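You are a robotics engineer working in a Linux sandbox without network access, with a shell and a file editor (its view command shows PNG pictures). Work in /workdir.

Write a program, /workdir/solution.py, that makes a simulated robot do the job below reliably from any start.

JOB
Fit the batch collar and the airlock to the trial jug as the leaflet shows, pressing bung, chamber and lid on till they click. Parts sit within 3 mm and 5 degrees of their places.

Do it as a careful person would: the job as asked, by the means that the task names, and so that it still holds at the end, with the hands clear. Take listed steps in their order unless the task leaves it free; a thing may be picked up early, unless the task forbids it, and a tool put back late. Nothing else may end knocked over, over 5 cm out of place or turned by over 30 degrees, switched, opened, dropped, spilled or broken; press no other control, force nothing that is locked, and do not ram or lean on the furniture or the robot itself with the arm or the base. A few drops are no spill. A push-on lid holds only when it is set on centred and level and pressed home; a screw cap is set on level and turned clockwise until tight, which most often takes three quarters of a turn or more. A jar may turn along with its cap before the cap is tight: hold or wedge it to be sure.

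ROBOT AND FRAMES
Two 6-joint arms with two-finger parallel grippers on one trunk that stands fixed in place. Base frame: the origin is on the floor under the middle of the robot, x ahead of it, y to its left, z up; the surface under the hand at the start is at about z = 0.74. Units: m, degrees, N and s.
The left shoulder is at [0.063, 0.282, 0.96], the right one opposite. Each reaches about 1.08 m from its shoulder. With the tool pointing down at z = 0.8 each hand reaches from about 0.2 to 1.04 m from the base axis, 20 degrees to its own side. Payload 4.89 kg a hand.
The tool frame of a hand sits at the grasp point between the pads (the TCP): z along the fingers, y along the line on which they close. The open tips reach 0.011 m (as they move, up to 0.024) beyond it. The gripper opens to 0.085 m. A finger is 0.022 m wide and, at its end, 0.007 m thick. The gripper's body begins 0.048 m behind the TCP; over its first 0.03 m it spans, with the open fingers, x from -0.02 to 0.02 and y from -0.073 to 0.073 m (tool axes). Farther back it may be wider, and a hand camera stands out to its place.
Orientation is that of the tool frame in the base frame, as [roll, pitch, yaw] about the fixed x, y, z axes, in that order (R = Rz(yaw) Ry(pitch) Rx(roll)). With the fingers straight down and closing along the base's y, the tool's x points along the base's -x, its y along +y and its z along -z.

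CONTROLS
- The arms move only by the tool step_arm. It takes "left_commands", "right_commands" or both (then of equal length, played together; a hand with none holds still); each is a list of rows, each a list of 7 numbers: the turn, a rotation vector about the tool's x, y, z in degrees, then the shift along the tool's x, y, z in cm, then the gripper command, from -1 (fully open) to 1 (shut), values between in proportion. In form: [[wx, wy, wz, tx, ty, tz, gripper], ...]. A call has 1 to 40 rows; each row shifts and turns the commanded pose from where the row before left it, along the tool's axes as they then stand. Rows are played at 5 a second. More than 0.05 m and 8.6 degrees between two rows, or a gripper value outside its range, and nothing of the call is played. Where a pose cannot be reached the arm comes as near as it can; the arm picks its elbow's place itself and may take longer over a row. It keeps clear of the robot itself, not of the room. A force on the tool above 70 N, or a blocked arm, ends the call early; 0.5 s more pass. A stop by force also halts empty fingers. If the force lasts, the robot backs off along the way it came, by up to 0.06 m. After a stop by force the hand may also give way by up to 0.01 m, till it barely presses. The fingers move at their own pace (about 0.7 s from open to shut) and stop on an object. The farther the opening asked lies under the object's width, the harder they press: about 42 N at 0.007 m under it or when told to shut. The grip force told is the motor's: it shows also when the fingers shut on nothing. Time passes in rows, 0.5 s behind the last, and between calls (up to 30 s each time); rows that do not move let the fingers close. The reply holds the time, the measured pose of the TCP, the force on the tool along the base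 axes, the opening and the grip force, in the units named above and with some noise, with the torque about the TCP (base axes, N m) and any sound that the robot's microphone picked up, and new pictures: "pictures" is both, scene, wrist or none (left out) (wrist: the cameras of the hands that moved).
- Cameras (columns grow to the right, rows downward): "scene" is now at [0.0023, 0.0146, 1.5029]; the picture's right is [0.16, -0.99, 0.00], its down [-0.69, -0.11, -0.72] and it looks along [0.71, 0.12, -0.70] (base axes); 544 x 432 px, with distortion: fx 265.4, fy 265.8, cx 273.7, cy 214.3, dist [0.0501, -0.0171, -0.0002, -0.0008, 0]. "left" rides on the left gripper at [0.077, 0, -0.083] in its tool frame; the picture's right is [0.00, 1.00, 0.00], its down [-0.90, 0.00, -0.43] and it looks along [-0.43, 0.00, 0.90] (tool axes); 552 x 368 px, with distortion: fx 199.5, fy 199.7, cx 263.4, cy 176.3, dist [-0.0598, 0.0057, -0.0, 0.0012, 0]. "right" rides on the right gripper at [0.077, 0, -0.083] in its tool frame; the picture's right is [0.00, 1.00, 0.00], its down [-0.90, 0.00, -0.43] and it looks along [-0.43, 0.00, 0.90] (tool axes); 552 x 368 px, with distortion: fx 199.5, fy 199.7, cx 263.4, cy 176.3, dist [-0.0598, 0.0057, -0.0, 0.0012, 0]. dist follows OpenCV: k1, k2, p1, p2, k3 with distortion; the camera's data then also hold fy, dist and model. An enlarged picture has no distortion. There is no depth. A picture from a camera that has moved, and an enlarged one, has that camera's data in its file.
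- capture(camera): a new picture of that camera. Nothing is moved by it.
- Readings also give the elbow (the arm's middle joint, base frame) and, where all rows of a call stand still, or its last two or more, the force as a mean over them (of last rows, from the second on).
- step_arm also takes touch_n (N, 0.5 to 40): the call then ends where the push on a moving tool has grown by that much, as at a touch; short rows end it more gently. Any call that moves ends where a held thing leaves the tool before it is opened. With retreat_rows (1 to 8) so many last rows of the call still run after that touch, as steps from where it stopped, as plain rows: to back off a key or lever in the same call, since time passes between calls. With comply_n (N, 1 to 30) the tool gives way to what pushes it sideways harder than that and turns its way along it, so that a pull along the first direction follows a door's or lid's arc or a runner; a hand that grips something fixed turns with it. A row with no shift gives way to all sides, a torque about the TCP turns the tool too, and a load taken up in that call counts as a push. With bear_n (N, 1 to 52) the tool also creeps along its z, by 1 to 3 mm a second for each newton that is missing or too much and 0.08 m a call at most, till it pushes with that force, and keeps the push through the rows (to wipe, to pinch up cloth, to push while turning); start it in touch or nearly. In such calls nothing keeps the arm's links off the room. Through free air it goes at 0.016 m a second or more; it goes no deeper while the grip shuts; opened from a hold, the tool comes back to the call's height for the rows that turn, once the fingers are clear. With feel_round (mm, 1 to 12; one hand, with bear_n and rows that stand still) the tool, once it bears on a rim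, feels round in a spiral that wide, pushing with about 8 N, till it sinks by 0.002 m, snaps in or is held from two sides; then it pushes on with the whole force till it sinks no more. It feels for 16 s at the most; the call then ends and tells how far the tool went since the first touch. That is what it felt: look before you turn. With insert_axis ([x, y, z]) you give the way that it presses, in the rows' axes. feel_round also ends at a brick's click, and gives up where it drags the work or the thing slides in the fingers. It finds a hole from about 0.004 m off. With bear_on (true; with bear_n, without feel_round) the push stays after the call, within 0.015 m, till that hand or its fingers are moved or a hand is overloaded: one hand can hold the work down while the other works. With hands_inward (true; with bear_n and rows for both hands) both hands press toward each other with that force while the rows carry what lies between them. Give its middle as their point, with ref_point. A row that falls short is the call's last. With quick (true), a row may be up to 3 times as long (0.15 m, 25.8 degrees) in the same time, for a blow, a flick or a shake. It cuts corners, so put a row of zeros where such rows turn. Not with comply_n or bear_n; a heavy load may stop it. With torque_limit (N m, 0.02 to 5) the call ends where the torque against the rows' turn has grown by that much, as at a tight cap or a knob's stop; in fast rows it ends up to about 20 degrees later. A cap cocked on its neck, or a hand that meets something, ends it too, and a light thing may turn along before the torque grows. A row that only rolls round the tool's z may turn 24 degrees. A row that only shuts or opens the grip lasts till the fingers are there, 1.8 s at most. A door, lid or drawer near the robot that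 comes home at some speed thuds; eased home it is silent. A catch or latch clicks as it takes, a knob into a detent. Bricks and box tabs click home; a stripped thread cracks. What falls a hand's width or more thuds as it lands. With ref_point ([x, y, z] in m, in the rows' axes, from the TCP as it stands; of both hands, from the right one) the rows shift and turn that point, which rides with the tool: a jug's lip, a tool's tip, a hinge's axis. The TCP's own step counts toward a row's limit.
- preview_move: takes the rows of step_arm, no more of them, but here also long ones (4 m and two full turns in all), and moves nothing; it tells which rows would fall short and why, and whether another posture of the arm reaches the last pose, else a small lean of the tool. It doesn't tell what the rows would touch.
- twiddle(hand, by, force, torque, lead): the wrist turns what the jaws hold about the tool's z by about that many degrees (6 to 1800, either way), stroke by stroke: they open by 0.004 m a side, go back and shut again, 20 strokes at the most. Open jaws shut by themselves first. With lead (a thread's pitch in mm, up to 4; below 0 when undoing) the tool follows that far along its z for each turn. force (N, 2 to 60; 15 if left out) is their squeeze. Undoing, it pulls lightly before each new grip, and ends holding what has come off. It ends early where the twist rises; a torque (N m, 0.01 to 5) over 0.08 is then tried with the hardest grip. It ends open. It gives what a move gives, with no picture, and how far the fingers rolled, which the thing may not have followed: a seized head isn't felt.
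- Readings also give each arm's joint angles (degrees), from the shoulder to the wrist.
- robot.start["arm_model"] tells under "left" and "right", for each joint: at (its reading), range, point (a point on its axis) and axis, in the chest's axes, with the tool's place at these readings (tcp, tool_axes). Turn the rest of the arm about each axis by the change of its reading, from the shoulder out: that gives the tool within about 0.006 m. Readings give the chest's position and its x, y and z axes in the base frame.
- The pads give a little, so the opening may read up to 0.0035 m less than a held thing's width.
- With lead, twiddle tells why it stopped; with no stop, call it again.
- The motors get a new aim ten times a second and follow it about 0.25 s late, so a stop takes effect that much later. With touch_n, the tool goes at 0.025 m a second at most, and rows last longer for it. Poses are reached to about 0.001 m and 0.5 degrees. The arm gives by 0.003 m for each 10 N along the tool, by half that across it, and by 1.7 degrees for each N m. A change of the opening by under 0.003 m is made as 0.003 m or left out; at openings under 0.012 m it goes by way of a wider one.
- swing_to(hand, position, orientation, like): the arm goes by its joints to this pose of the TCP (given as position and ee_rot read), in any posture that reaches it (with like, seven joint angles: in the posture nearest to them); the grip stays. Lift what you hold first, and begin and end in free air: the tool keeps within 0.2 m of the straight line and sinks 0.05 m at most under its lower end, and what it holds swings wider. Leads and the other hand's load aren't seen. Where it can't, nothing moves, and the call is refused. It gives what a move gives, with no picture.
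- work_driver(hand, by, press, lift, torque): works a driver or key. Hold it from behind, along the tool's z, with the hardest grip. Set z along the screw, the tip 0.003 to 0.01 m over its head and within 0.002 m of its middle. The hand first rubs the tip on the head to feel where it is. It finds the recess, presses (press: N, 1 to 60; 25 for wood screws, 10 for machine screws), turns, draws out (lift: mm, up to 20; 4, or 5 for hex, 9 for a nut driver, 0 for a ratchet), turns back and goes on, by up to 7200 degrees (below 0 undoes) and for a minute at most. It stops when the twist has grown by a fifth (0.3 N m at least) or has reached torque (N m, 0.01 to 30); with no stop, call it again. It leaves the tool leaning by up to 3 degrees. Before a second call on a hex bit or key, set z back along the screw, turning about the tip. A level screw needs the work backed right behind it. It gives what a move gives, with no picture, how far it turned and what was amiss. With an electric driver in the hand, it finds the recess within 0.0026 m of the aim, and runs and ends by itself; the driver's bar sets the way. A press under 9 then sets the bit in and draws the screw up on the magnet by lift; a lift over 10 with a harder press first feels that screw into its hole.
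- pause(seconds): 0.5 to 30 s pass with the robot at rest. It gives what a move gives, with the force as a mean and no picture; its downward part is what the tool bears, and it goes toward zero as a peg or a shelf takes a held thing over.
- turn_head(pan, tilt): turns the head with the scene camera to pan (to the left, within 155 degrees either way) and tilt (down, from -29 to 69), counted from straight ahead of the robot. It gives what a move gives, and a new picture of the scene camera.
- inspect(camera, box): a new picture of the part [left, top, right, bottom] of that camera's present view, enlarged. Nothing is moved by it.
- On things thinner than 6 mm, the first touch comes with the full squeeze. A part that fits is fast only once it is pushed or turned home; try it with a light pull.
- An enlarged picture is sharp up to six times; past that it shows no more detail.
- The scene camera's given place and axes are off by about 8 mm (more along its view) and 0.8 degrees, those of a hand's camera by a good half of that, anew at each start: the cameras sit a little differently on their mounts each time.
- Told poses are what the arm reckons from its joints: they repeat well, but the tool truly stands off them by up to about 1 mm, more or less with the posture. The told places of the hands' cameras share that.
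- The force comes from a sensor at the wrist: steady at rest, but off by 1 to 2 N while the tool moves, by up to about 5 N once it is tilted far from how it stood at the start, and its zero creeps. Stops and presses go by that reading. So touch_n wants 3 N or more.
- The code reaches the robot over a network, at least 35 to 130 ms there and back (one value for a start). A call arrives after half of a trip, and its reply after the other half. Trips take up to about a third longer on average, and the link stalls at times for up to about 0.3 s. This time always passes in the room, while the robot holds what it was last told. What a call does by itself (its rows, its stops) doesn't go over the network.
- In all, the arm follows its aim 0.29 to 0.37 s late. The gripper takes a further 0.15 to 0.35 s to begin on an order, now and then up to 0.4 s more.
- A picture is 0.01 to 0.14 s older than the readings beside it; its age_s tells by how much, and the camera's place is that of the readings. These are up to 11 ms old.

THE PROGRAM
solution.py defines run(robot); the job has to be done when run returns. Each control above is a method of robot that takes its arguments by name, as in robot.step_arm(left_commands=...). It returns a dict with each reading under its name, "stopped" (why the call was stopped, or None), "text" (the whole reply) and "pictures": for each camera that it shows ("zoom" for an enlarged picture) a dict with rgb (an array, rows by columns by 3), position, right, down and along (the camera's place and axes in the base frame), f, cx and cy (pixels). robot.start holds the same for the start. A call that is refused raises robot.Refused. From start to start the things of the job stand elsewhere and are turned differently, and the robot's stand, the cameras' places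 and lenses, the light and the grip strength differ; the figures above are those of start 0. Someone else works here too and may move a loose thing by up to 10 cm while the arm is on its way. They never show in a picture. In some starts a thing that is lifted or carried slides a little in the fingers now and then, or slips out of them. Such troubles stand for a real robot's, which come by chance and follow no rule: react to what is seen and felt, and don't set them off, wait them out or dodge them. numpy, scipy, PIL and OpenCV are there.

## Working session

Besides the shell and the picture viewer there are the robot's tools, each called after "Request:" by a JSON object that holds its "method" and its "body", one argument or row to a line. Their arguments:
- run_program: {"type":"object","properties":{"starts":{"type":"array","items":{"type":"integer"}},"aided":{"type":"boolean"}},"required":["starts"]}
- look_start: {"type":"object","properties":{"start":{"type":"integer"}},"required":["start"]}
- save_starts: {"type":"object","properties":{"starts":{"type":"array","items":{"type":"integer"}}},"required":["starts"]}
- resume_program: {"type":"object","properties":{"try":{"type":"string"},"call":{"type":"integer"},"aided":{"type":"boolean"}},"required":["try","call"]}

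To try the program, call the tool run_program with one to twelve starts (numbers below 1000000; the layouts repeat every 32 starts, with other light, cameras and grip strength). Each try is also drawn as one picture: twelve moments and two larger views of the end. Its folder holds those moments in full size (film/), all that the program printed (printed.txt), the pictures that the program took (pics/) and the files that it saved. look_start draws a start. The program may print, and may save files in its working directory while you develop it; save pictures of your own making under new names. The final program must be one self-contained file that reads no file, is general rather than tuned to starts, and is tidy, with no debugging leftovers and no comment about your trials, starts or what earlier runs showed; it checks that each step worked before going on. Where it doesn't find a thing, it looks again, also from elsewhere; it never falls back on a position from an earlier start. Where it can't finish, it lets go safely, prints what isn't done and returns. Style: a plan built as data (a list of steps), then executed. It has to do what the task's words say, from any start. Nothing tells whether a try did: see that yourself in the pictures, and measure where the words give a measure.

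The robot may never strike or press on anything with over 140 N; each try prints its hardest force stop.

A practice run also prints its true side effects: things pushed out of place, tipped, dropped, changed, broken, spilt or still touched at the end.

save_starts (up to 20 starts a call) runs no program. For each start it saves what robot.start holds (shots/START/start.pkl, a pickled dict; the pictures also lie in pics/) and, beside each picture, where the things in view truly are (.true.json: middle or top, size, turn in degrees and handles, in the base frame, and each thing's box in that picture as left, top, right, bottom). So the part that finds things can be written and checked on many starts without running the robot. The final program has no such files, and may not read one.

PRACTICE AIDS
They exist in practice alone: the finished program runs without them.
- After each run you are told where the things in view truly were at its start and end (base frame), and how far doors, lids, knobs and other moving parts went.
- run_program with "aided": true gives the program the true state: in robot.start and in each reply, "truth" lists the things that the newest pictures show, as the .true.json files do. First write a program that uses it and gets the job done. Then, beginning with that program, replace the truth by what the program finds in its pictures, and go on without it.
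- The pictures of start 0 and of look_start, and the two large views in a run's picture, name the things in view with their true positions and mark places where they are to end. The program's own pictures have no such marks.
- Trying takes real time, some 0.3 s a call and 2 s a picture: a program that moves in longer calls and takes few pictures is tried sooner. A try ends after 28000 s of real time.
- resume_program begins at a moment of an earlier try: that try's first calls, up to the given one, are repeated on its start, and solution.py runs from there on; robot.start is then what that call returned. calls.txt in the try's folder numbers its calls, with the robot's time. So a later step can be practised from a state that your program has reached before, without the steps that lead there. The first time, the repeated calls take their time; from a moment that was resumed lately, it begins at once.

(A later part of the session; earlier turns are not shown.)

```bash
cd /workdir && cat src/03* src/04*
```

```text
# ---------------------------------------------------------------- measuring

GLARE = 5.0


def pad_cloud(side, opening):
    """The corners of a finger's rubber pad, in the tool frame."""
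    tip, arc = tip_reach(opening), np.linspace(0, np.pi / 2, 7)
    corner = np.column_stack([PAD_WIDTH / 2 - PAD_CORNER * (1 - np.cos(arc)),
                              tip - PAD_CORNER * (1 - np.sin(arc))])
    half = np.vstack([corner, [PAD_WIDTH / 2, tip - PAD_LENGTH]])
    face = np.vstack([half, half * [-1, 1]])
    return np.vstack([np.insert(face, 1, side * (opening / 2 + depth), axis=1)
                      for depth in (0, PAD_RUBBER)])


def calibrate(picture, table_tint):
    """Where a hand's camera truly sits in the tool frame, by a picture of the open fingers."""
    view = View(CAMERA_MOUNT, picture, table_tint)
    finger = (0.5 * ramp(view.red, 0.1, 0.3) - np.minimum(view.light, 4.9)).astype(np.float32)
    pads = [pad_cloud(side, FULL_OPENING) for side in (-1, 1)]

    def pad_edges(pad):
        edges = outline(view, [pad], 2.5)
        return edges.only(edges.points[:, 2] > pad[:, 2].min() + 0.004)

    def pixels_at(points, offset):
        return Camera(corrected(CAMERA_MOUNT, offset), picture, view.size).project(points)

    shifts = np.stack(np.meshgrid(*[np.arange(-50, 51, 2.0)] * 2), -1).reshape(-1, 1, 2)
    points, targets = [], []
    for pad in pads:
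        edges = pad_edges(pad)
        pixels = view.project(edges.points) + shifts
        fall = sample(finger, pixels - 3 * edges.normals) - sample(finger, pixels + 3 * edges.normals)
        points.append(edges.points)
        targets.append(pixels[np.clip(fall, -0.5, 0.5).mean(1).argmax()])
    points, targets = np.vstack(points), np.vstack(targets)
    rough = least_squares(lambda v: (pixels_at(points, np.r_[v, 0, 0, 0]) - targets).ravel(),
                          np.zeros(3), x_scale=0.001).x
    rough = np.r_[rough, 0, 0, 0]

    def model(values):
        view.pose = corrected(CAMERA_MOUNT, rough + values)
        edges = Edges.joined([pad_edges(pad) for pad in pads])
        return edges, lambda v: pixels_at(edges.points, rough + v)

    values, quality = fit_edges(view, [finger], model, np.array([0.003] * 3 + [0.008] * 3), 8)
    return corrected(CAMERA_MOUNT, rough + values), quality


def filled(likeness):
    return np.maximum(likeness, ndimage.binary_fill_holes(likeness > 0.5)).astype(np.float32)


def lying_axes(part):
    dip = np.radians(-6.9 if part is BUNG else 0)
    return [np.cos(dip) * heading(yaw) - np.sin(dip) * UP for yaw in range(0, 360, 15)]


def resting_axes(part):
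    """The ways a part may rest on the table that differ in their outline."""
    lying = lying_axes(part)
    return {CHAMBER: lying + [-UP], BUNG: [UP, -UP] + lying}.get(part, [UP] + lying[:12])


def locate(view, part, near, reach, axes):
    """The place of a part that rests within reach of a point, near one of these axes, or None."""
    inside, scale = filled(view.likeness(part)), view.scale(near)
    shrink = int(np.clip(scale / 1200, 1, 4))

    def matched(place, span):
        mask = silhouette(view, part.clouds(place), shrink)
        shift, contrast = best_shift(inside, mask, 0.004 * scale, span * scale, shrink)
        return contrast, Place(place.foot + level_shift(view, part.middle(place), shift), place.axis)

    rough = sorted((matched(part.resting(near, axis), reach) for axis in axes),
                   key=lambda match: -match[0])
    best, best_quality = None, 0.68
    for contrast, place in rough[:4]:
        if contrast < max(0.3, rough[0][0] - 0.15):
            break
        place = matched(place, 0.005)[1]
        swing = 8 if abs(place.axis[2]) < 0.5 else 0.1
        place, quality = fit_place(view, [inside], lambda p: outline(view, part.clouds(p)), place,
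                                   part.middle(place), np.eye(3),
                                   [0.004, 0.004, 0.0007, 0.3, 0.3, swing], 0.004)
        if quality > best_quality:
            best, best_quality = place, quality
    return best


def hollowness(view, part, place):
    """How unevenly a part's upper end is shaded: hardly at all where it is flat."""
    points = np.array([place.ring(r, part.height) for r in np.linspace(0.3, 1, 8) * (part.radius - 0.0025)])
    shade = np.log(sample(view.rgb.sum(-1), view.project(points)) + 10).ravel()
    ramps = np.insert((points - place.point(part.height)).reshape(-1, 3), 0, 1, axis=1)
    return np.ptp(np.percentile(shade - ramps @ np.linalg.lstsq(ramps, shade, rcond=1e-6)[0], [10, 90]))


def fill_line(view, place):
    return Edges.joined([circle(view, place, CHAMBER.radius, FILL_LINE + side * 0.0004, upward=-side, near=0.35)
                         for side in (-1, 1)])


def measure_held(view, tool, opening, part, place):
    """The place of a part that the fingers hold near the given one, and how plainly it shows."""
    closing, squash = tool.axes[:, 1], max(1 - opening / BUNG_SPAN, 0) * (part is BUNG)
    pads = [tool.point(pad_cloud(side, opening)) for side in (-1, 1)]

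    def edges_of(place):
        def squashed(points):
            return points - squash * np.outer((points - place.foot) @ closing, closing)

        sides = outline(view, [squashed(cloud) for cloud in part.clouds(place)]).clear_of(view, pads, 3)
        heights = (sides.points - place.foot) @ place.axis
        if part is CHAMBER:
            beyond = view.project(sides.points) + 0.003 * view.scale(place.foot) * sides.normals
            sides = sides.only((heights < FILL_LINE + 0.003) | (sample(view.pale, beyond[None])[0] < GLARE))
        if part is LID:
            sides = sides.only(heights < part.height - 0.002)
        mark = fill_line(view, place) if part is CHAMBER else circle(view, place, part.face, part.height, 1)
        return Edges.joined([sides, Edges(squashed(mark.points), mark.normals, 1)])

    def fitted(inside):
        pivot = place.point(np.clip((tool.point([0, 0, 0.012]) - place.foot) @ place.axis, 0, part.height))
        found = seek_place(view, inside, edges_of, place, pivot, tool.axes, [0.014, 0, 0.014, 22])
        return fit_place(view, inside, edges_of, found, pivot, tool.axes,
                         [0.002, 0.0007, 0.002, 0.3, 3, 0.3], 0.0015)

    if part is CHAMBER:
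        milky = np.median(view.pale[silhouette(view, part.clouds(place)) > 0])
        return fitted([-2 * np.abs(view.pale - milky), 2 * view.pale])
    through_wall = 5 * np.minimum(view.blue - view.red / 4, 0.05) * (part is BELL)
    colour = filled(view.likeness(part)) + through_wall
    lit, shaded = fitted([colour, view.pale]), fitted([colour, -view.pale])
    return lit if lit[1] + 0.1 > shaded[1] else shaded


def marks(view, thing, place):
    """The edges by which a thing of the jug's stack is known from above."""
    if thing is JUG:
        rim = outline(view, FLANGE.clouds(place))
        rim = rim.only((rim.points - place.foot) @ sideways(view, place) > -0.006)
        return Edges.joined([rim, circle(view, place, NECK_RADIUS, FLANGE.height, -1, near=0.2)])
    if thing is BUNG:
        return Edges.joined([circle(view, place, BUNG_FACE, BUNG.height, 1),
                             circle(view, place, BUNG_HOLE, BUNG.height, -1)])
    if thing is CHAMBER:
        return Edges.joined([circle(view, place, CHAMBER.radius, CHAMBER.height, 1),
                             circle(view, place, CHAMBER_BORE, CHAMBER.height, -1), fill_line(view, place)])
    if thing is BELL:
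        return circle(view, place, BELL.face, BELL.height, 1)
    return outline(view, thing.clouds(place))


def measure_stacked(view, thing, place, reach, screens=()):
    """The place of an upright thing within reach of the given one, and how plainly it shows."""
    def edges_of(place):
        return marks(view, thing, place).clear_of(view, screens, 5)

    if thing in (JUG, CHAMBER):
        inside = 2 * view.pale
    elif thing is BELL:
        face = silhouette(view, [place.ring(0.007, thing.height)]) * view.likeness(thing) > 0.9
        if not face.any():
            return place, 0.0
        inside = ramp(np.linalg.norm(np.log((view.rgb + 6) / (np.median(view.rgb[face], 0) + 6)), axis=-1), 0.4, 0)
    else:
        inside = view.likeness(thing) * (view.light - 3 if thing is BUNG else 1)
    inside, pivot = [inside], place.point(thing.height)
    place = seek_place(view, inside, edges_of, place, pivot, np.eye(3), [reach, reach, 0, 0])
    return fit_place(view, inside, edges_of, place, pivot, np.eye(3),
                     [0.002, 0.002, 0.0006, 0.3, 0.3, 0.01], 0.0012)


# ---------------------------------------------------------------- the bench

BENCH_LOW, BENCH_HIGH = np.array([0.15, -0.65, TABLE]), np.array([1.25, 0.9, TABLE + 0.27])
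CELL = 0.01


def read_at(view, image, points):
    """The values of an image where these points show; zero for points out of view."""
    pixels = view.project(points)
    seen = view.shows(pixels)
    columns, rows = np.round(pixels[seen]).astype(int).T
    values = np.zeros(seen.shape, np.float32)
    values[seen] = image[rows, columns]
    return values


CELLS = lattice(BENCH_LOW, BENCH_HIGH, CELL)


def carve(solid, view):
    """Clear the cells that a view sees bare table through."""
    bare = cv2.distanceTransform(view.table().astype(np.uint8), cv2.DIST_L2, 3)
    points = CELLS[solid]
    depth = np.maximum((points - view.pose.at) @ view.pose.axes[:, 2], 0.02)
    solid[solid] = read_at(view, bare, points) < 0.7 + 0.004 * view.focal[0] / depth


def table_top(solid):
    patches, _ = ndimage.label(ndimage.binary_opening(~solid[..., 0], iterations=2))
    if not patches.any():
        raise Setback("the table was not seen")
    largest = patches == np.bincount(patches[patches > 0]).argmax()
    top = np.zeros(largest.shape, np.uint8)
    corners = cv2.boxPoints(cv2.minAreaRect(cv2.findNonZero(largest.astype(np.uint8))))
    return cv2.fillConvexPoly(top, np.round(corners).astype(np.int32), 1) > 0


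def leaflet_stands(solid, top):
    """The cells that the leaflets' stands fill, and those that they keep from view."""
    def measures(points, yaw):
        return -points @ heading(yaw)[:2], np.abs(points @ heading(yaw + 90)[:2]) - LEAFLET_WIDTH / 2

    offsets, yaws = lattice([-0.3, -0.3], [0.3, 0.3], CELL), np.arange(-30, 31, 1.5)
    contrast = []
    for yaw in yaws:
        depth, beyond = measures(offsets, yaw)
        outside = np.maximum(-depth, beyond) - 0.006
        core = ramp(outside, 0.005, -0.005) * (outside > -0.03) * (depth < 0.12)
        rim = ramp(outside, -0.005, 0.005) * (outside < 0.025) * (depth < 0.12)
        contrast.append(cv2.filter2D((solid[..., 0] & top).astype(np.float32), -1,
                                     core / core.sum() - rim / rim.sum(), borderType=cv2.BORDER_CONSTANT))
    contrast, stands, screened = np.array(contrast), np.zeros_like(solid), np.zeros_like(solid)
    while contrast.max() > 0.6:
        best, row, column = np.unravel_index(contrast.argmax(), contrast.shape)
        depth, beyond = measures(CELLS[:, :, 0, :2] - CELLS[row, column, 0, :2], yaws[best])
        screened[(depth > -0.02) & (beyond < 0.03)] = True
        roof = np.max([np.interp(depth + slack, LEAFLET_DEPTHS, LEAFLET_HEIGHTS, -1, -1)
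                       for slack in (-0.005, 0, 0.005)], 0)
        stands |= (CELLS[..., 2] - TABLE < roof[..., None] + 0.003) & (beyond < 0.004)[..., None]
        contrast[:, beyond < 0.15] = 0
    return stands, screened


def sightings(views, thing, top, jug=None):
    """Where on the table the views agree on a patch of a thing's colour and size, best first."""
    step = CELL / 2
    spots = lattice(BENCH_LOW[:2], BENCH_HIGH[:2], step)
    heights = (0.02, 0.07, 0.12) if thing is JUG else (min(thing.height / 2, thing.radius),)
    votes = np.zeros(spots.shape[:2], np.float32)
    for view in views:
        likeness = view.likeness(thing).astype(np.float32)
        if thing is JUG:
            likeness = cv2.morphologyEx(likeness, cv2.MORPH_CLOSE, np.ones((7, 7)))
        else:
            likeness = filled(likeness * small_patches(view, likeness, thing))
        votes += np.min([read_at(view, likeness, np.insert(spots, 2, TABLE + h, axis=2))
                         for h in heights], 0) / len(views)
    offsets = lattice([-0.08, -0.08], [0.08, 0.08], step)
    half_length = 0.022 if thing is CHAMBER else 0
    contrast = np.zeros_like(votes)
    for yaw in range(0, 180, 15 if thing is CHAMBER else 180):
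        way = heading(yaw)[:2]
        along = np.clip(offsets @ way, -half_length, half_length)
        beyond = np.linalg.norm(offsets - along[..., None] * way, axis=-1) - thing.radius
        core, rim = beyond < -0.002, (beyond > 0.005) & (beyond < 0.018)
        contrast = np.maximum(contrast, cv2.filter2D(votes, -1, core / core.sum() - rim / rim.sum()))
    contrast *= np.kron(top, np.ones((2, 2)))[:votes.shape[0], :votes.shape[1]]
    if jug is not None:
        gap = np.linalg.norm(spots - jug[:2], axis=-1)
        contrast *= (gap > JUG.radius) * (1 - 0.6 * ramp(gap, 0.35, 0.5))
    found = []
    while len(found) < 3 and contrast.max() > 0.07:
        best = spots[np.unravel_index(contrast.argmax(), contrast.shape)]
        found.append(np.array([*best, TABLE + heights[0]], float))
        contrast[np.linalg.norm(spots - best, axis=-1) < 0.05] = 0
    return found


def small_patches(view, likeness, thing):
    """The patches of a colour that stand against the table and are about that thing's size."""
    count, labels, stats, _ = cv2.connectedComponentsWithStats((likeness > 0.4).astype(np.uint8))
    grown = cv2.dilate(labels.astype(np.uint16), np.ones((9, 9)))
    rim = (labels == 0) & (grown > 0)
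    on_table = (np.bincount(grown[rim], view.table()[rim], count)
                / np.maximum(np.bincount(grown[rim], minlength=count), 1))
    area = (2 * thing.radius * max(thing.height, 2 * thing.radius)
            * (view.focal[0] / (view.pose.at[2] - TABLE)) ** 2)
    keep = (on_table > 0.15) & (stats[:, 4] > 0.1 * area) & (stats[:, 4] < 3 * area)
    keep[0] = False
    return cv2.dilate(keep[labels].astype(np.uint8), np.ones((3, 3)))


def gap_to(thing, place, points):
    """How far these points lie outside a round thing, taken as a stack of cones."""
    height = (points - place.foot) @ place.axis
    out = np.linalg.norm(points - place.foot - height[..., None] * place.axis, axis=-1)
    gaps = []
    for piece in thing.pieces:
        for (r0, h0), (r1, h1) in zip(piece, piece[1:]):
            if h1 - h0 > 0.002:
                side = (out - np.interp(height, (h0, h1), (r0, r1))) * (h1 - h0) / np.hypot(h1 - h0, r1 - r0)
                end = np.maximum(h0 - height, height - h1)
                gaps.append(np.hypot(np.maximum(side, 0), np.maximum(end, 0))
                            + np.minimum(np.maximum(side, end), 0))
    return np.min(gaps, 0)


class Bench:
    """What is known of the table: its extent, the fixed clutter, and the job's things.

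    stale: a new survey is due; rough: the jug has not been seen from close by since the last;
    tried: poses at which something went amiss, to be avoided.
    """

    def __init__(self):
        self.places, self.leads, self.fitted, self.tried = {}, {}, [], []
        self.top = self.solid = self.stands = None
        self.stale = self.rough = True
        self.gaps = np.zeros(CELLS.shape[:3])

    def chart(self, views, loose):
        """Take in a survey: the clutter, the jug, and leads to where each loose part is."""
        solid = np.ones(CELLS.shape[:3], bool)
        for view in views:
            carve(solid, view)
        top = table_top(solid)
        jugs = sightings(views, JUG, top)
        if not jugs:
            raise Setback("the jug was not seen")
        self.stands, screened = leaflet_stands(solid, top)
        self.top, self.solid = top, solid & ~screened
        for part in loose:
            self.leads[part] = sightings(views, part, self.top, jugs[0])
            self.places.pop(part, None)
        known, seen = self.places.get(JUG), JUG.resting(jugs[0], UP)
        self.note(JUG, known if known and np.linalg.norm(known.foot - seen.foot) < 0.013 else seen)
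        self.stale, self.rough = False, True

    def put(self, thing, place):
        """Record a thing's place; the parts that sit on the jug go along with it."""
        if thing is JUG and JUG in self.places:
            for part in self.fitted:
                self.places[part] = Place(self.places[part].foot + place.foot - self.places[JUG].foot, UP)
        self.places[thing] = place

    def note(self, thing, place):
        """Record a thing found in the survey, and keep as clutter whatever else stands there."""
        self.put(thing, place)
        level = CELLS[:, :, 0].copy()
        level[..., 2] = min(thing.middle(place)[2], TABLE + 0.05)
        self.solid[gap_to(thing, place, level) < (0.028 if thing is JUG else 0.013)] = False
        footprint = self.solid[..., 0] & ndimage.binary_erosion(self.top, iterations=3)
        footprint = ndimage.binary_opening(footprint, np.ones((2, 2)))
        clutter = self.solid & ndimage.binary_dilation(footprint, iterations=2)[..., None]
        clutter[..., 0] &= footprint
        # What lies by the edge shows against the floor, which would make it seem tall.
        clutter[..., 6:] &= ndimage.binary_erosion(self.top, iterations=9)[..., None]
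        for level in range(1, clutter.shape[2]):
            clutter[..., level] &= ndimage.binary_dilation(clutter[..., level - 1])
        self.gaps = ndimage.distance_transform_edt(~(clutter | self.stands)) * CELL - CELL / 4

    def gap(self, points, skip=()):
        """How far these points are from all that stands on the table."""
        near = np.clip(points, BENCH_LOW, BENCH_HIGH)
        cells = np.moveaxis((near - BENCH_LOW) / CELL, -1, 0)
        gaps = np.hypot(ndimage.map_coordinates(self.gaps, cells, order=1, mode="nearest"),
                        np.linalg.norm(points - near, axis=-1))
        for thing, place in self.places.items():
            if thing not in skip:
                gaps = np.minimum(gaps, gap_to(thing, place, points))
        return gaps

    def margin(self, points):
        """How far these points lie within the table's edge."""
        inner = ndimage.distance_transform_edt(np.pad(self.top, 1))[1:-1, 1:-1] * CELL
        cells = ((np.atleast_2d(points) - BENCH_LOW) / CELL).T[:2]
        return ndimage.map_coordinates(inner, cells, order=1)

    def free_spots(self, room, skip=()):
        """Points of the table top with so much room round them."""
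        spots = CELLS[::3, ::3, 0].reshape(-1, 3).astype(float)
        return spots[(self.margin(spots) > room) & (self.gap(spots + 0.01 * UP, skip) > room)]
```

```bash
cd /workdir && cat src/05* src/06*
```

```text
# ---------------------------------------------------------------- the arms

UPPER_ARM, FOREARM, WRIST_SIDE, WRIST_LINK, WRIST_TO_TCP = 0.425, 0.392, 0.134, 0.1, 0.242
JOINT_LOW = np.radians([-100, -60, 14, -60, 22, -171])
JOINT_HIGH = np.radians([100, 105, 152, 262, 158, 171])
JOINT_LEVERS = np.array([0.7, 0.7, 0.5, 0.3, 0.3, 0.2])


def inward(hand):
    return 1 if hand == "right" else -1


def shoulder(hand):
    return np.array([0.06, -0.42 * inward(hand), 0.96])


def joints_for(hand, pose):
    """The joint angles, elbow up, for one pose or an array of poses; NaN out of reach."""
    sign, along, side = inward(hand), pose.axes[..., 2], pose.axes[..., 0]
    wrist = pose.at - WRIST_TO_TCP * along - shoulder(hand)
    with np.errstate(invalid="ignore"):
        swing = (np.arctan2(wrist[..., 1], wrist[..., 0])
                 - sign * np.arcsin(WRIST_SIDE / np.linalg.norm(wrist[..., :2], axis=-1)))
        out = np.stack([np.cos(swing), np.sin(swing), 0 * swing], -1)
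        normal = np.cross(UP, out)
        link = unit(np.cross(along, normal))
        far, high = dot(wrist - WRIST_LINK * link, out), (wrist - WRIST_LINK * link)[..., 2]
        elbow = np.arccos((far ** 2 + high ** 2 - UPPER_ARM ** 2 - FOREARM ** 2)
                          / (2 * UPPER_ARM * FOREARM))
        lean = np.arctan2(far, high) - np.arctan2(FOREARM * np.sin(elbow),
                                                  UPPER_ARM + FOREARM * np.cos(elbow))
        pitch = (lean + elbow + np.arctan2(link[..., 2], dot(link, out)) + 1.35) % (2 * np.pi) - 1.35
        roll = sign * np.arctan2(dot(np.cross(side, link), along), -dot(link, side))
        return np.stack([sign * swing, lean, elbow, pitch, np.arccos(sign * dot(along, normal)), roll], -1)


def within_limits(joints, margin=0.0):
    return ((joints > JOINT_LOW + margin) & (joints < JOINT_HIGH - margin)).all(-1)


def forward(hand, joints):
    """The tool's pose at these joint angles, and the arm as balls: centres and radii."""
    sign = inward(hand)
    swing, lean, bend, pitch, yaw, roll = np.moveaxis(np.asarray(joints)[..., None], -2, 0)
    out = np.concatenate([np.cos(swing), sign * np.sin(swing), 0 * swing], -1)
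    normal = np.cross(UP, out)
    inner = sign * normal
    elbow = shoulder(hand) + UPPER_ARM * (np.sin(lean) * out + np.cos(lean) * UP)
    forearm = FOREARM * (np.sin(lean + bend) * out + np.cos(lean + bend) * UP)
    link = np.cos(lean + bend - pitch) * out - np.sin(lean + bend - pitch) * UP
    knee = elbow + forearm + WRIST_SIDE * inner
    wrist = knee + WRIST_LINK * link
    along = np.cos(yaw) * inner - np.sin(yaw) * np.cross(link, normal)
    side = -np.cos(roll) * link - sign * np.sin(roll) * np.cross(along, link)
    pose = Pose(wrist + WRIST_TO_TCP * along, np.stack([side, np.cross(along, side), along], -1))
    balls = [(shoulder(hand) + k * (elbow - shoulder(hand)) + 0.138 * inner, radius)
             for k, radius in ((0.5, 0.056), (0.62, 0.056), (0.74, 0.056), (0.89, 0.081), (1, 0.082))]
    balls += [(elbow + k * inner, 0.07) for k in (0.025, 0.08)]
    balls += [(elbow + k * forearm + 0.007 * inner, radius)
              for k, radius in zip(np.linspace(0.1, 1, 11), [0.06, 0.052] + [0.045] * 9)]
    balls += [(knee - k * inner, radius) for k, radius in ((0.045, 0.042), (0.09, 0.042), (0.15, 0.049))]
    balls += [(knee + k * link, radius) for k, radius in ((-0.022, 0.049), (0.025, 0.042), (0.065, 0.042))]
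    balls += [(wrist + k * along, radius)
              for k, radius in zip((-0.022, 0.02, 0.06, 0.095, 0.125), [0.049] + [0.042] * 4)]
    return pose, np.stack([centre for centre, _ in balls], -2), np.array([r for _, r in balls])


def hand_balls(opening):
    """The gripper and its camera as rows of x, y, z, radius in the tool frame; finger ends last."""
    tip, half = tip_reach(opening), opening / 2
    balls = [(0, 0, -0.095, 0.038), (0.077, 0, -0.093, 0.026), (0.045, 0, -0.105, 0.025)]
    for side in (-1, 1):
        balls += [(0, side * 0.02, -0.068, 0.022), (0, side * 0.049, -0.079, 0.018),
                  (0, side * (half / 2 + 0.032), tip / 2 - 0.063, 0.017),
                  (0, side * (half + 0.016), tip - 0.049, 0.016)]
    for side in (-1, 1):
        balls += [(0, side * (half + 0.008), tip - 0.031, 0.012)]
        balls += [(x, side * (half + y), tip - back, radius) for x in (-0.005, 0.005)
                  for y, back, radius in ((0.005, 0.017, 0.007), (0.003, 0.005, 0.006))]
    return np.array(balls)


WRIST_BALLS, FINGER_ENDS = 5, 10


@dataclass
class Space:
    """The room that one arm has: among the bench's things and beside the other arm."""
    hand: str
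    bench: Bench
    other_joints: np.ndarray
    opening: float
    load: np.ndarray = field(default_factory=lambda: np.zeros((0, 4)))
    skip: tuple = ()

    def balls(self, hand, joints, local):
        pose, centres, radii = forward(hand, joints)
        tool = pose.at[..., None, :] + local[:, :3] @ np.swapaxes(pose.axes, -1, -2)
        return np.concatenate([centres, tool], -2), np.concatenate([radii, local[:, 3]])

    def clearance(self, joints, low=False):
        """The least gap at each posture; low lets the finger ends and the load near the table."""
        joints = np.atleast_2d(joints)
        gaps = np.full(len(joints), -1.0)
        valid = within_limits(joints, -0.05)
        if not valid.any():
            return gaps
        centres, radii = self.balls(self.hand, joints[valid],
                                    np.vstack([hand_balls(self.opening), self.load]))
        above = centres[..., 2] - TABLE - radii
        if low:
            above[:, -FINGER_ENDS - len(self.load):] = 1
        others, sizes = self.balls(other(self.hand), self.other_joints, hand_balls(FULL_OPENING))
        others, sizes = others[::2], sizes[::2]
        apart = np.sqrt(np.maximum(dot(centres, centres)[..., None] + dot(others, others)
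                                   - 2 * centres @ others.T, 0))
        gaps[valid] = np.min([self.bench.gap(centres, self.skip) - radii, above,
                              (apart - sizes).min(-1) - radii - 0.03], (0, 2))
        return gaps

    def raised(self, joints):
        """A posture, and others with the tool lifted and drawn back from it."""
        pose = forward(self.hand, joints)[0]
        back = unit((shoulder(self.hand) - pose.at) * [1, 1, 0])
        spots = np.array([pose.at + up * UP + draw * back for up in (0.04, 0.1, 0.2, 0.3, 0.4)
                          for draw in (0, 0.07, 0.2) if pose.at[2] + up < 1.28] or [pose.at])
        lifted = joints_for(self.hand, Pose(spots, np.broadcast_to(pose.axes, (len(spots), 3, 3))))
        lifted = lifted[within_limits(lifted) & (np.abs(lifted - joints) < 2).all(-1)]
        return [joints, *lifted]

    def route(self, start, goal):
        """The shortest chain of postures to the goal that keeps well clear, or None."""
        ends = np.array([start, goal])
        tips, room = forward(self.hand, ends)[0].at, np.maximum(self.clearance(ends), -0.03)
        room -= np.clip(room / 2, 0, 0.004)
        high = joints_for(self.hand, Pose(shoulder(self.hand) + [0.5, 0.15 * inward(self.hand), 0.27],
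                                          pointing(0, 0)))
        high[5] = (start[5] + goal[5]) / 2
        chains = [[start, a, *over, b, goal] for a in self.raised(start) for b in self.raised(goal)
                  for over in ([], [high])]
        chains.sort(key=lambda chain: sum(map(stride, chain, chain[1:])))
        spare = {}

        def clear(a, b, margin):
            key = a.tobytes() + b.tobytes()
            if key not in spare:
                joints = np.linspace(a, b, 2 + int(stride(a, b) / 0.02))
                away = np.linalg.norm(forward(self.hand, joints)[0].at[:, None] - tips, axis=-1)
                spare[key] = self.clearance(joints), (room + 0.2 * away).min(1)
            gaps, near_ends = spare[key]
            return (gaps > np.minimum(margin, near_ends) - 0.004).all()

        for margin in (0.04, 0.02, 0.008):
            for chain in chains:
                if all(clear(a, b, margin) for a, b in zip(chain, chain[1:])):
                    return [b for a, b in zip(chain, chain[1:]) if stride(a, b) > 0]
        return None


def stride(a, b):
    """About how far the arm travels between two postures."""
    return np.linalg.norm((b - a) * JOINT_LEVERS, axis=-1)


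# ---------------------------------------------------------------- the robot

class Dropped(Setback):
    """The hand has lost what it held."""


@dataclass
class Load:
    """A part in a hand, with its place in the tool frame and the pose at which it was taken."""
    part: Shape
    place: Place
    taken_at: Pose
    tries: int = 0

    def balls(self):
        radius = self.part.radius
        heights = np.linspace(0, 1, 2 + int(self.part.height / radius)) * (self.part.height - radius) + radius / 2
        return np.array([[*self.place.point(h), radius] for h in heights])


class Rig:
    """The robot's controls, in terms of poses and views."""

    def __init__(self, robot, bench):
        self.robot, self.bench, self.reading = robot, bench, robot.start
        self.asked = dict.fromkeys(HANDS, FULL_OPENING)
        self.mounts = dict.fromkeys(HANDS, CAMERA_MOUNT)
        self.mount_quality = dict.fromkeys(HANDS, 0.4)
        self.tints = dict.fromkeys(HANDS)
        self.loads = dict.fromkeys(HANDS)
        self.lenses = {hand: robot.start["pictures"][hand] for hand in HANDS}
        self.clicked = False

    def pose(self, hand):
        axes = Rotation.from_euler("xyz", self.reading[hand + "_ee_rot"], degrees=True).as_matrix()
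        return Pose(np.array(self.reading[hand + "_position"]), axes)

    def joints(self, hand):
        return np.radians(self.reading[hand + "_joint angles"])[[0, 1, 3, 4, 5, 6]]

    def force(self, hand):
        return np.array(self.reading[hand + "_contact_force"])

    def opening(self, hand):
        return self.reading[hand + "_opening"]

    def space(self, hand, **changes):
        load = self.loads[hand]
        space = Space(hand, self.bench, self.joints(other(hand)), self.opening(hand))
        return replace(space, **({"load": load.balls()} if load else {}) | changes)

    def holder(self):
        return next((hand for hand in HANDS if self.loads[hand]), None)

    def rows(self, hand, poses):
        grip = float(np.clip(1 - 2 * self.asked[hand] / 0.085, -1, 1))
        rows = []
        for a, b in zip([self.pose(hand), *poses], poses):
            twist = Rotation.from_matrix(a.axes.T @ b.axes).as_rotvec(degrees=True)
            rows.append([*twist.tolist(), *(100 * (b.at - a.at) @ a.axes).tolist(), grip])
        return rows

    def play(self, paths, **options):
        """Lead the hands through their lists of poses; tells whether a touch ended it."""
        count = max(map(len, paths.values()))
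        rows = {hand: self.rows(hand, poses + poses[-1:] * (count - len(poses)))
                for hand, poses in paths.items()}
        for first in range(0, count, 40):
            self.reading = self.robot.step_arm(
                **{hand + "_commands": rows[hand][first:first + 40] for hand in rows}, **options)
            self.clicked |= any(line.startswith("heard") and ("snap" in line or "click" in line)
                                for line in self.reading["text"].splitlines())
            for hand in paths:
                self.check_load(hand)
            stopped = self.reading["stopped"] and "left the tool" not in self.reading["stopped"]
            if stopped and ("feel_round" in options or "as much as was asked" in self.reading["text"]):
                return True
            if stopped or "leant on" in self.reading["text"]:
                self.bench.stale = True
                self.bench.tried += [poses[-1] for poses in paths.values()]
                raise Setback("an arm met something on its way")
        return False

    def check_load(self, hand):
        load = self.loads[hand]
        if load and (self.reading[hand + "_grip_force"] < 4 or self.opening(hand) < 0.003):
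            self.loads[hand], self.bench.stale = None, True
            raise Dropped(f"the {load.part.name} is not between the fingers")

    def line(self, hand, goal, pace):
        start = self.pose(hand)
        twist = Rotation.from_matrix(goal.axes @ start.axes.T).as_rotvec()
        count = int(max(np.linalg.norm(goal.at - start.at) / pace, np.linalg.norm(twist) / 0.12)) + 1
        return [Pose(start.at + k * (goal.at - start.at), turn(k * twist) @ start.axes)
                for k in np.arange(1, count + 1) / count]

    def glide(self, hand, goal, pace=0.015, rest=1, **options):
        """Move in a straight line, then stand still for rest rows."""
        return self.play({hand: self.line(hand, goal, pace) + [goal] * rest}, **options)

    def nudge(self, hand, by, **options):
        return self.glide(hand, self.pose(hand).shifted(by), **options)

    def sweep(self, hand, chain):
        """The tool's poses as the joints go through a chain of postures."""
        poses, pace = [], 0.03 if self.loads[hand] else 0.04
        for a, b in zip([self.joints(hand), *chain], chain):
            fine = forward(hand, np.linspace(a, b, 21))[0]
            twists = Rotation.from_matrix(fine.axes[:-1] @ np.swapaxes(fine.axes[1:], 1, 2)).magnitude()
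            count = int(20 * max(np.linalg.norm(np.diff(fine.at, axis=0), axis=1).max() / pace,
                                 twists.max() / 0.13, np.abs(b - a).max() / 20 / 0.15)) + 1
            poses += [forward(hand, joints)[0] for joints in [*np.linspace(a, b, count + 1)[1:], b]]
        return poses

    def travel(self, hand, goal, skip=()):
        """Take a hand to a pose by a way that keeps the whole arm clear."""
        joints = joints_for(hand, goal)
        if stride(self.joints(hand), joints) < 0.01:
            return
        chain = self.space(hand, skip=skip).route(self.joints(hand), joints) if within_limits(joints, -0.05) else None
        if chain:
            self.play({hand: self.sweep(hand, chain)})
        if not chain or np.linalg.norm(self.pose(hand).at - goal.at) > 0.01:
            self.bench.tried.append(goal)
            raise Setback(f"the {hand} hand found no clear way")

    def grip(self, hand, opening):
        if opening != self.asked[hand]:
            self.asked[hand] = opening
            self.play({hand: [self.pose(hand)] * 2})

    def camera(self, hand, pose):
        return Camera(pose.carrying(self.mounts[hand]), self.lenses[hand], self.lenses[hand]["rgb"].shape[1::-1])

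    def view(self, hand, picture):
        """A hand camera's picture, with the arms in it marked as hiding the bench."""
        view = View(self.pose(hand).carrying(self.mounts[hand]), picture, self.tints[hand])
        for arm in HANDS:
            _, centres, radii = forward(arm, self.joints(arm))
            view.hide(*(balls[:-WRIST_BALLS if arm == hand else None] for balls in (centres, radii + 0.01)))
        return view

    def enlarge(self, hand, points):
        """An enlarged picture of the part of a hand camera's view that holds these points."""
        camera = self.camera(hand, self.pose(hand))
        pixels, size = camera.project(points), np.array(camera.size)
        half = np.clip((np.ptp(pixels, axis=0) / size).max() / 2, 1 / 12, 0.49) * size
        middle = np.clip((pixels.min(0) + pixels.max(0)) / 2, half, size - half)
        box = np.round([*(middle - half), *(middle + half)]).astype(int).tolist()
        return self.robot.inspect(camera=hand, box=box)["pictures"]["zoom"]

    def look(self, hand, points):
        return self.view(hand, self.enlarge(hand, points))


def other(hand):
    return HANDS[hand == "left"]


def around(centre, radius):
    return centre + radius * np.vstack([np.eye(3), -np.eye(3)])
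```

```bash
cd /workdir && cat src/07* src/09*
```

```text
# ---------------------------------------------------------------- grasps

@dataclass(frozen=True)
class Step:
    """One part to fit.

    base: what takes it; mouth, seat: the heights over the table where its lower end meets that, and ends;
    holds: how far up it may be gripped; leans: the angles that serve between the fingers and
    its axis, best first; finish: how it goes home.
    """
    part: Shape
    base: Shape
    mouth: float
    seat: float
    holds: tuple
    leans: tuple
    finish: str


@dataclass
class Grasp:
    """A way to take a part: the hand and its pose, and where the part is laid down, if it is."""
    hand: str
    pose: Pose
    hold: float
    lean: float
    cost: float
    laying: Pose = None


@dataclass
class Push:
    """A way to push a part over the table: the hand, the pose of its shut fingers, and their shift."""
    hand: str
    pose: Pose
    shift: np.ndarray
    cost: float


APPROACH = 0.045
HOVER = 0.02
SPARE_OPENING = 0.016
RUN_UP = 0.017
SLANTS = np.array([pointing(yaw, tilt) @ turn(UP * np.radians(roll)) for yaw in range(-180, 180, 15)
                   for tilt in range(12, 61, 12) for roll in range(0, 360, 90)])
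PARKED = {hand: Pose(np.array([0.48, -0.42 * inward(hand), 1.2]), pointing(0, 0)) for hand in HANDS}


def grip_axes(axis, closing, lean):
    """Tool axes for closing across an axis, the fingers leant off it by so many degrees."""
    lean = np.radians(lean)[..., None]
    along = -np.cos(lean) * axis + np.sin(lean) * np.cross(closing, axis)
    return np.stack([np.cross(closing, along), np.broadcast_to(closing, along.shape), along], -1)


def closings(axis):
    """The directions, level or nearly so, in which fingers can close across an axis."""
    if abs(axis[2]) > 0.8:
        ways = np.array([heading(yaw) for yaw in range(0, 360, 12)])
        return unit(ways - np.outer(ways @ axis, axis))
    level = unit(np.cross(UP, axis))
    return np.array([side * turn(axis * np.radians(roll)) @ level for side in (1, -1)
                     for roll in (0, 8, -8, 16, -16, 24, -24, 32, -32, 40, -40)])


def downward_axes():
    """Tool axes with the fingers down or nearly so, and a cost for the lean of each."""
    tilts = np.repeat([0, 8, -8, 16, -16], 30)
    return np.array([pointing(12 * number, tilt) for number, tilt in enumerate(tilts)]), (tilts / 8) ** 2


def way_out(axes):
    """The steepest way up that keeps to the plane of the pads."""
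    return unit(UP - axes[..., 2:, 1] * axes[..., 1])


def grip_poses(part, place, hold, axes):
    """Tool poses with the pads on a resting part and clear of the table, and the length gripped."""
    width = part.width(hold)
    tip, rise = tip_reach(width), axes[..., 2, :]
    crosswise = (part is CHAMBER) | (np.abs(axes[..., 2] @ place.axis) < 0.75)
    at = place.point(hold) - (tip - np.where(crosswise, 0.01, 0.006))[..., None] * axes[..., 2]
    lowest = (at[..., 2] + (tip - PAD_CORNER) * rise[..., 2]
              - (PAD_WIDTH / 2 - PAD_CORNER) * np.abs(rise[..., 0])
              - PAD_CORNER * np.hypot(rise[..., 0], rise[..., 2])
              - ((width + SPARE_OPENING) / 2 + 0.007) * np.abs(rise[..., 1]))
    out = way_out(axes)
    at = at + np.maximum(0, TABLE + 0.0025 - lowest)[..., None] * out / out[..., 2:]
    heights = np.arange(max(hold - 0.018, 0), min(hold + 0.018, part.height), 0.001)
    line = (place.point(heights[:, None]) - at[..., None, :]) @ axes
    gripped = (np.abs(line[..., 0]) < PAD_WIDTH / 2 - 0.002) & (line[..., 2] < tip - 0.002)
    return Pose(at, axes), 0.001 * gripped.sum(-1)


def hand_gap(poses, balls, thing, place):
    """How far the hand's balls are from a thing at each pose."""
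    centres = poses.at[..., None, :] + balls[:, :3] @ np.swapaxes(poses.axes, -1, -2)
    return (gap_to(thing, place, centres) - balls[:, 3]).min(-1)


def strain(space, poses, lift, cost, least):
    """Adds to each pose's cost how awkward it and its lift are; infinite if they are not clear."""
    low, high = (joints_for(space.hand, poses.shifted(by)) for by in (0, lift))
    valid = (np.isfinite(cost) & within_limits(low) & within_limits(high)
             & (np.abs(low - high) < 1).all(-1))
    total = np.full(cost.shape, np.inf)
    for tried in space.bench.tried:
        cost = cost + 3 * ramp(np.linalg.norm(poses.at - tried.at, axis=-1)
                               + 0.15 * np.linalg.norm(poses.axes - tried.axes, axis=(-2, -1)), 0.2, 0.05)
    if valid.any():
        low, high = low[valid], high[valid]
        gap = np.minimum(space.clearance(low, low=True), space.clearance(high, low=True))
        bend = np.minimum(low[:, 2], high[:, 2])
        edge = np.minimum(low - JOINT_LOW, JOINT_HIGH - low)[:, 3:].min(1)
        total[valid] = cost[valid] + np.where(
            gap < least, np.inf, 2 * ramp(gap, least + 0.04, least) ** 2
            + 5 * ramp(gap, least + 0.012, least) ** 2 + 2 * ramp(bend, 0.7, 0.24) ** 2
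            + ramp(edge, 0.4, 0) ** 2 + 0.1 * np.abs(low[:, 5]))
    return total


def working_space(bench, hand, part, opening):
    return Space(hand, bench, joints_for(other(hand), PARKED[other(hand)]), opening, skip=(part,))


def release_height(step, held):
    """How high a held part's lower end is when the fingers let it go."""
    if step.finish != "drop":
        return step.seat
    corners = np.array([[x, 0, tip_reach(2 * step.part.radius)] for x in (-PAD_WIDTH / 2, PAD_WIDTH / 2)])
    return max(step.seat, step.mouth + 0.003 - ((corners - held.foot) @ held.axis).min())


def setting(bench, hand, step, held):
    """The least awkward tool axes that set a held part upright on the jug, and their cost."""
    axes = grip_axes(UP, closings(UP), np.degrees(np.arctan2(-held.axis[0], -held.axis[2])))
    axes = axes @ turn_onto(held.axis, UP @ axes[0])
    height = release_height(step, held)
    poses = Pose(bench.places[JUG].point(height) - axes @ held.foot, axes)
    space = working_space(bench, hand, step.part, 2 * step.part.radius + SPARE_OPENING)
    space.skip += (JUG, *bench.fitted)
    gap = np.min([hand_gap(poses, hand_balls(space.opening)[:-FINGER_ENDS], thing, bench.places[thing])
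                  for thing in (JUG, *bench.fitted)], 0)
    cost = strain(space, poses, (step.mouth + HOVER + 0.01 - height) * UP,
                  np.where(gap < 0.002, np.inf, 0), 0.005)
    return axes[cost.argmin()], cost.min()


def takings(bench, hand, part, place, hold, leans):
    """For each lean that allows one, the least awkward grasp on a resting part."""
    axes = grip_axes(place.axis, closings(place.axis), np.array(leans, float)[:, None])
    poses, gripped = grip_poses(part, place, hold, axes)
    space = working_space(bench, hand, part, part.width(hold) + SPARE_OPENING)
    able = ((axes[..., 2, 2] < -0.4) & (gripped > 0.0035)
            & (hand_gap(poses, hand_balls(space.opening), part, place) > -0.001))
    cost = 2 * ramp(gripped, 0.009, 0.003) + 3 * np.abs(axes[..., 2, 1])
    cost = strain(space, poses, APPROACH * way_out(axes), np.where(able, cost, np.inf), -0.003)
    return [Grasp(hand, Pose(poses.at[row, best], axes[row, best]), hold, leans[row], cost[row, best])
            for row, best in enumerate(cost.argmin(1)) if np.isfinite(cost[row, best])]


def direct_grasps(bench, step, place):
    """The grasps that serve both to take the part and to set it on the jug, best first."""
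    grasps = [grasp for hand in HANDS for hold in step.holds
              for grasp in takings(bench, hand, step.part, place, hold, step.leans)]
    for grasp in grasps:
        grasp.cost += 0.2 * step.leans.index(grasp.lean) + 0.2 * step.holds.index(grasp.hold)
    grasps = sorted(grasps, key=lambda grasp: grasp.cost)[:10]
    for grasp in grasps:
        grasp.cost += setting(bench, grasp.hand, step, place.within(grasp.pose))[1]
    return sorted((g for g in grasps if np.isfinite(g.cost)), key=lambda grasp: grasp.cost)


def any_grasps(bench, step, place, upright):
    """The grasps that serve to lift a part and to put it down upright, or lying; best first."""
    part = step.part
    holds = step.holds + ((STEM_HOLD,) if part is CHAMBER else (part.height / 2,))
    leans = range(-65, 46, 10) if upright else [*range(-155, -44, 10), *range(25, 136, 10)]
    return sorted((grasp for hand in HANDS for hold in holds
                   for grasp in takings(bench, hand, part, place, hold, leans)), key=lambda grasp: grasp.cost)


def detours(bench, step, place, upright):
    """The grasps that serve to lay the part down where or as it can be taken better, best first."""
    part, grasps = step.part, any_grasps(bench, step, place, upright)[:6]
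    rests = [UP] if upright else lying_axes(part)[::2]
    spots = bench.free_spots(0.045 + part.height / 2, skip=(part,))
    room = np.minimum(bench.gap(spots + 0.1 * UP, (part,)), 0.15)
    away = np.linalg.norm(spots[:, :2] - [0.7, bench.places[JUG].foot[1]], axis=1)
    found = []
    for spot in spots[np.argsort(0.3 * away - room)][:40:5]:
        for new in (part.resting(spot, axis) for axis in rests):
            ways = [replace(grasp, cost=grasp.cost + laid.cost, laying=laid.pose) for grasp in grasps
                    for laid in takings(bench, grasp.hand, part, new, grasp.hold, [grasp.lean])]
            for after in direct_grasps(bench, step, new)[:1] if ways else []:
                found += [replace(way, cost=way.cost + after.cost) for way in ways]
        if found and min(way.cost for way in found) < grasps[0].cost + 2.5:
            break
    return sorted(found, key=lambda way: way.cost)


def shifts_to_try(bench, step, place):
    """The shifts over bare table after which a part can be taken, and the cost of that grasp."""
    part = step.part
    surface = np.vstack(part.clouds(place))[::4]
    least = min(bench.gap(surface, (part,)).min(), 0.005) - 0.003
    first = np.degrees(np.arctan2(place.axis[1], place.axis[0]))
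    for way in (heading(first + yaw) for yaw in range(0, 360, 30)):
        for shift in (0.04 * way, 0.075 * way):
            new = Place(place.foot + shift, place.axis)
            swept = surface + np.linspace(0, 1, 9)[:, None, None] * shift
            if bench.gap(swept, (part,)).min() < least or bench.margin(part.middle(new)) < 0.03:
                break
            grasps = direct_grasps(bench, step, new) or any_grasps(bench, step, new, False)
            if grasps:
                yield shift, grasps[0].cost


def pushing_poses(part, place, way):
    """The poses from which shut fingers push a part that way: behind it, or in the collar's hole."""
    clouds, balls = part.clouds(place), hand_balls(0)
    surface, body = np.vstack(clouds), clouds[0].mean(0)
    back = body + (((surface - body) @ way).min() - RUN_UP) * way
    spots = [[*(back + side * np.cross(UP, way))[:2], height] for side in (0, -0.005, 0.005)
             for height in (TABLE + 0.002, min(surface[:, 2].max() - 0.011, TABLE + 0.022))]
    tips = SLANTS[..., 2] * (tip_reach(0) - PAD_CORNER)
    tips[:, 2] = (SLANTS[:, 2] @ balls[-FINGER_ENDS:, :3].T - balls[-FINGER_ENDS:, 3]).min(1)
    at, axes = (np.array(spots)[:, None] - tips).reshape(-1, 3), np.tile(SLANTS, (len(spots), 1, 1))
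    clear = hand_gap(Pose(at, axes), balls, part, place) > 0.003
    if part is COLLAR and abs(place.axis[2]) > 0.5:
        return Pose(np.vstack([at[clear], body + 0.004 * (UP + way) - tips]), np.vstack([axes[clear], SLANTS]))
    return Pose(at[clear], axes[clear])


def pushes(bench, step, place):
    """The ways to push a part to where it can be taken."""
    found = []
    for shift, after in shifts_to_try(bench, step, place):
        poses = pushing_poses(step.part, place, unit(shift))
        for hand in HANDS:
            space, cost = working_space(bench, hand, step.part, 0), np.zeros(len(poses.at))
            for share in (0, 1, 0.3, 0.6):
                cost = strain(space, poses.shifted(share * shift), APPROACH * UP, cost, 0)
                cost[cost > np.sort(cost)[:50].max()] = np.inf
            best = cost.argmin()
            found.append(Push(hand, Pose(poses.at[best], poses.axes[best]), shift, cost[best] / 4 + after))
    return [push for push in found if np.isfinite(push.cost)]


def best_way(bench, step):
    """The best way to take a part where it rests, by a detour if need be, else to push it; or None."""
    def good(limit):
        return any(way.cost < limit for way in ways)

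    place = bench.places[step.part]
    ways = direct_grasps(bench, step, place)
    for upright in (False,) if step.part is CHAMBER else (True, False):
        if not good(4 if upright or step.part is CHAMBER else 8):
            ways += [replace(way, cost=way.cost + 1) for way in detours(bench, step, place, upright)]
    if not good(9):
        ways += [replace(way, cost=way.cost + 4) for way in pushes(bench, step, place)]
    return min(ways, key=lambda way: way.cost, default=None)


# ---------------------------------------------------------------- the plan

UPRIGHT = (12, 20, 28, 0, 36)
LYING = (45, 55, 37, 65, 30, 75)
PLAN = (
    Step(COLLAR, base=JUG, mouth=0.240, seat=0.210, holds=(0.009,), leans=UPRIGHT, finish="rest"),
    Step(BUNG, base=COLLAR, mouth=0.240, seat=0.226, holds=(0.029,), leans=UPRIGHT, finish="click"),
    Step(CHAMBER, base=BUNG, mouth=0.258, seat=0.241, holds=(0.064, 0.082, 0.046), leans=LYING, finish="click"),
    Step(BELL, base=CHAMBER, mouth=0.336, seat=0.275, holds=(0.039,), leans=UPRIGHT, finish="drop"),
    Step(LID, base=CHAMBER, mouth=0.336, seat=0.3275, holds=(0.008,), leans=UPRIGHT, finish="click"),
)


def run(robot):
    fitter = Fitter(robot)
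    for number, step in enumerate(PLAN):
        try:
            fitter.fit(step)
        except Stuck as reason:
            print(f"Not fitted: {', '.join(rest.part.name for rest in PLAN[number:])}; {reason}.")
            break
    fitter.withdraw()
```

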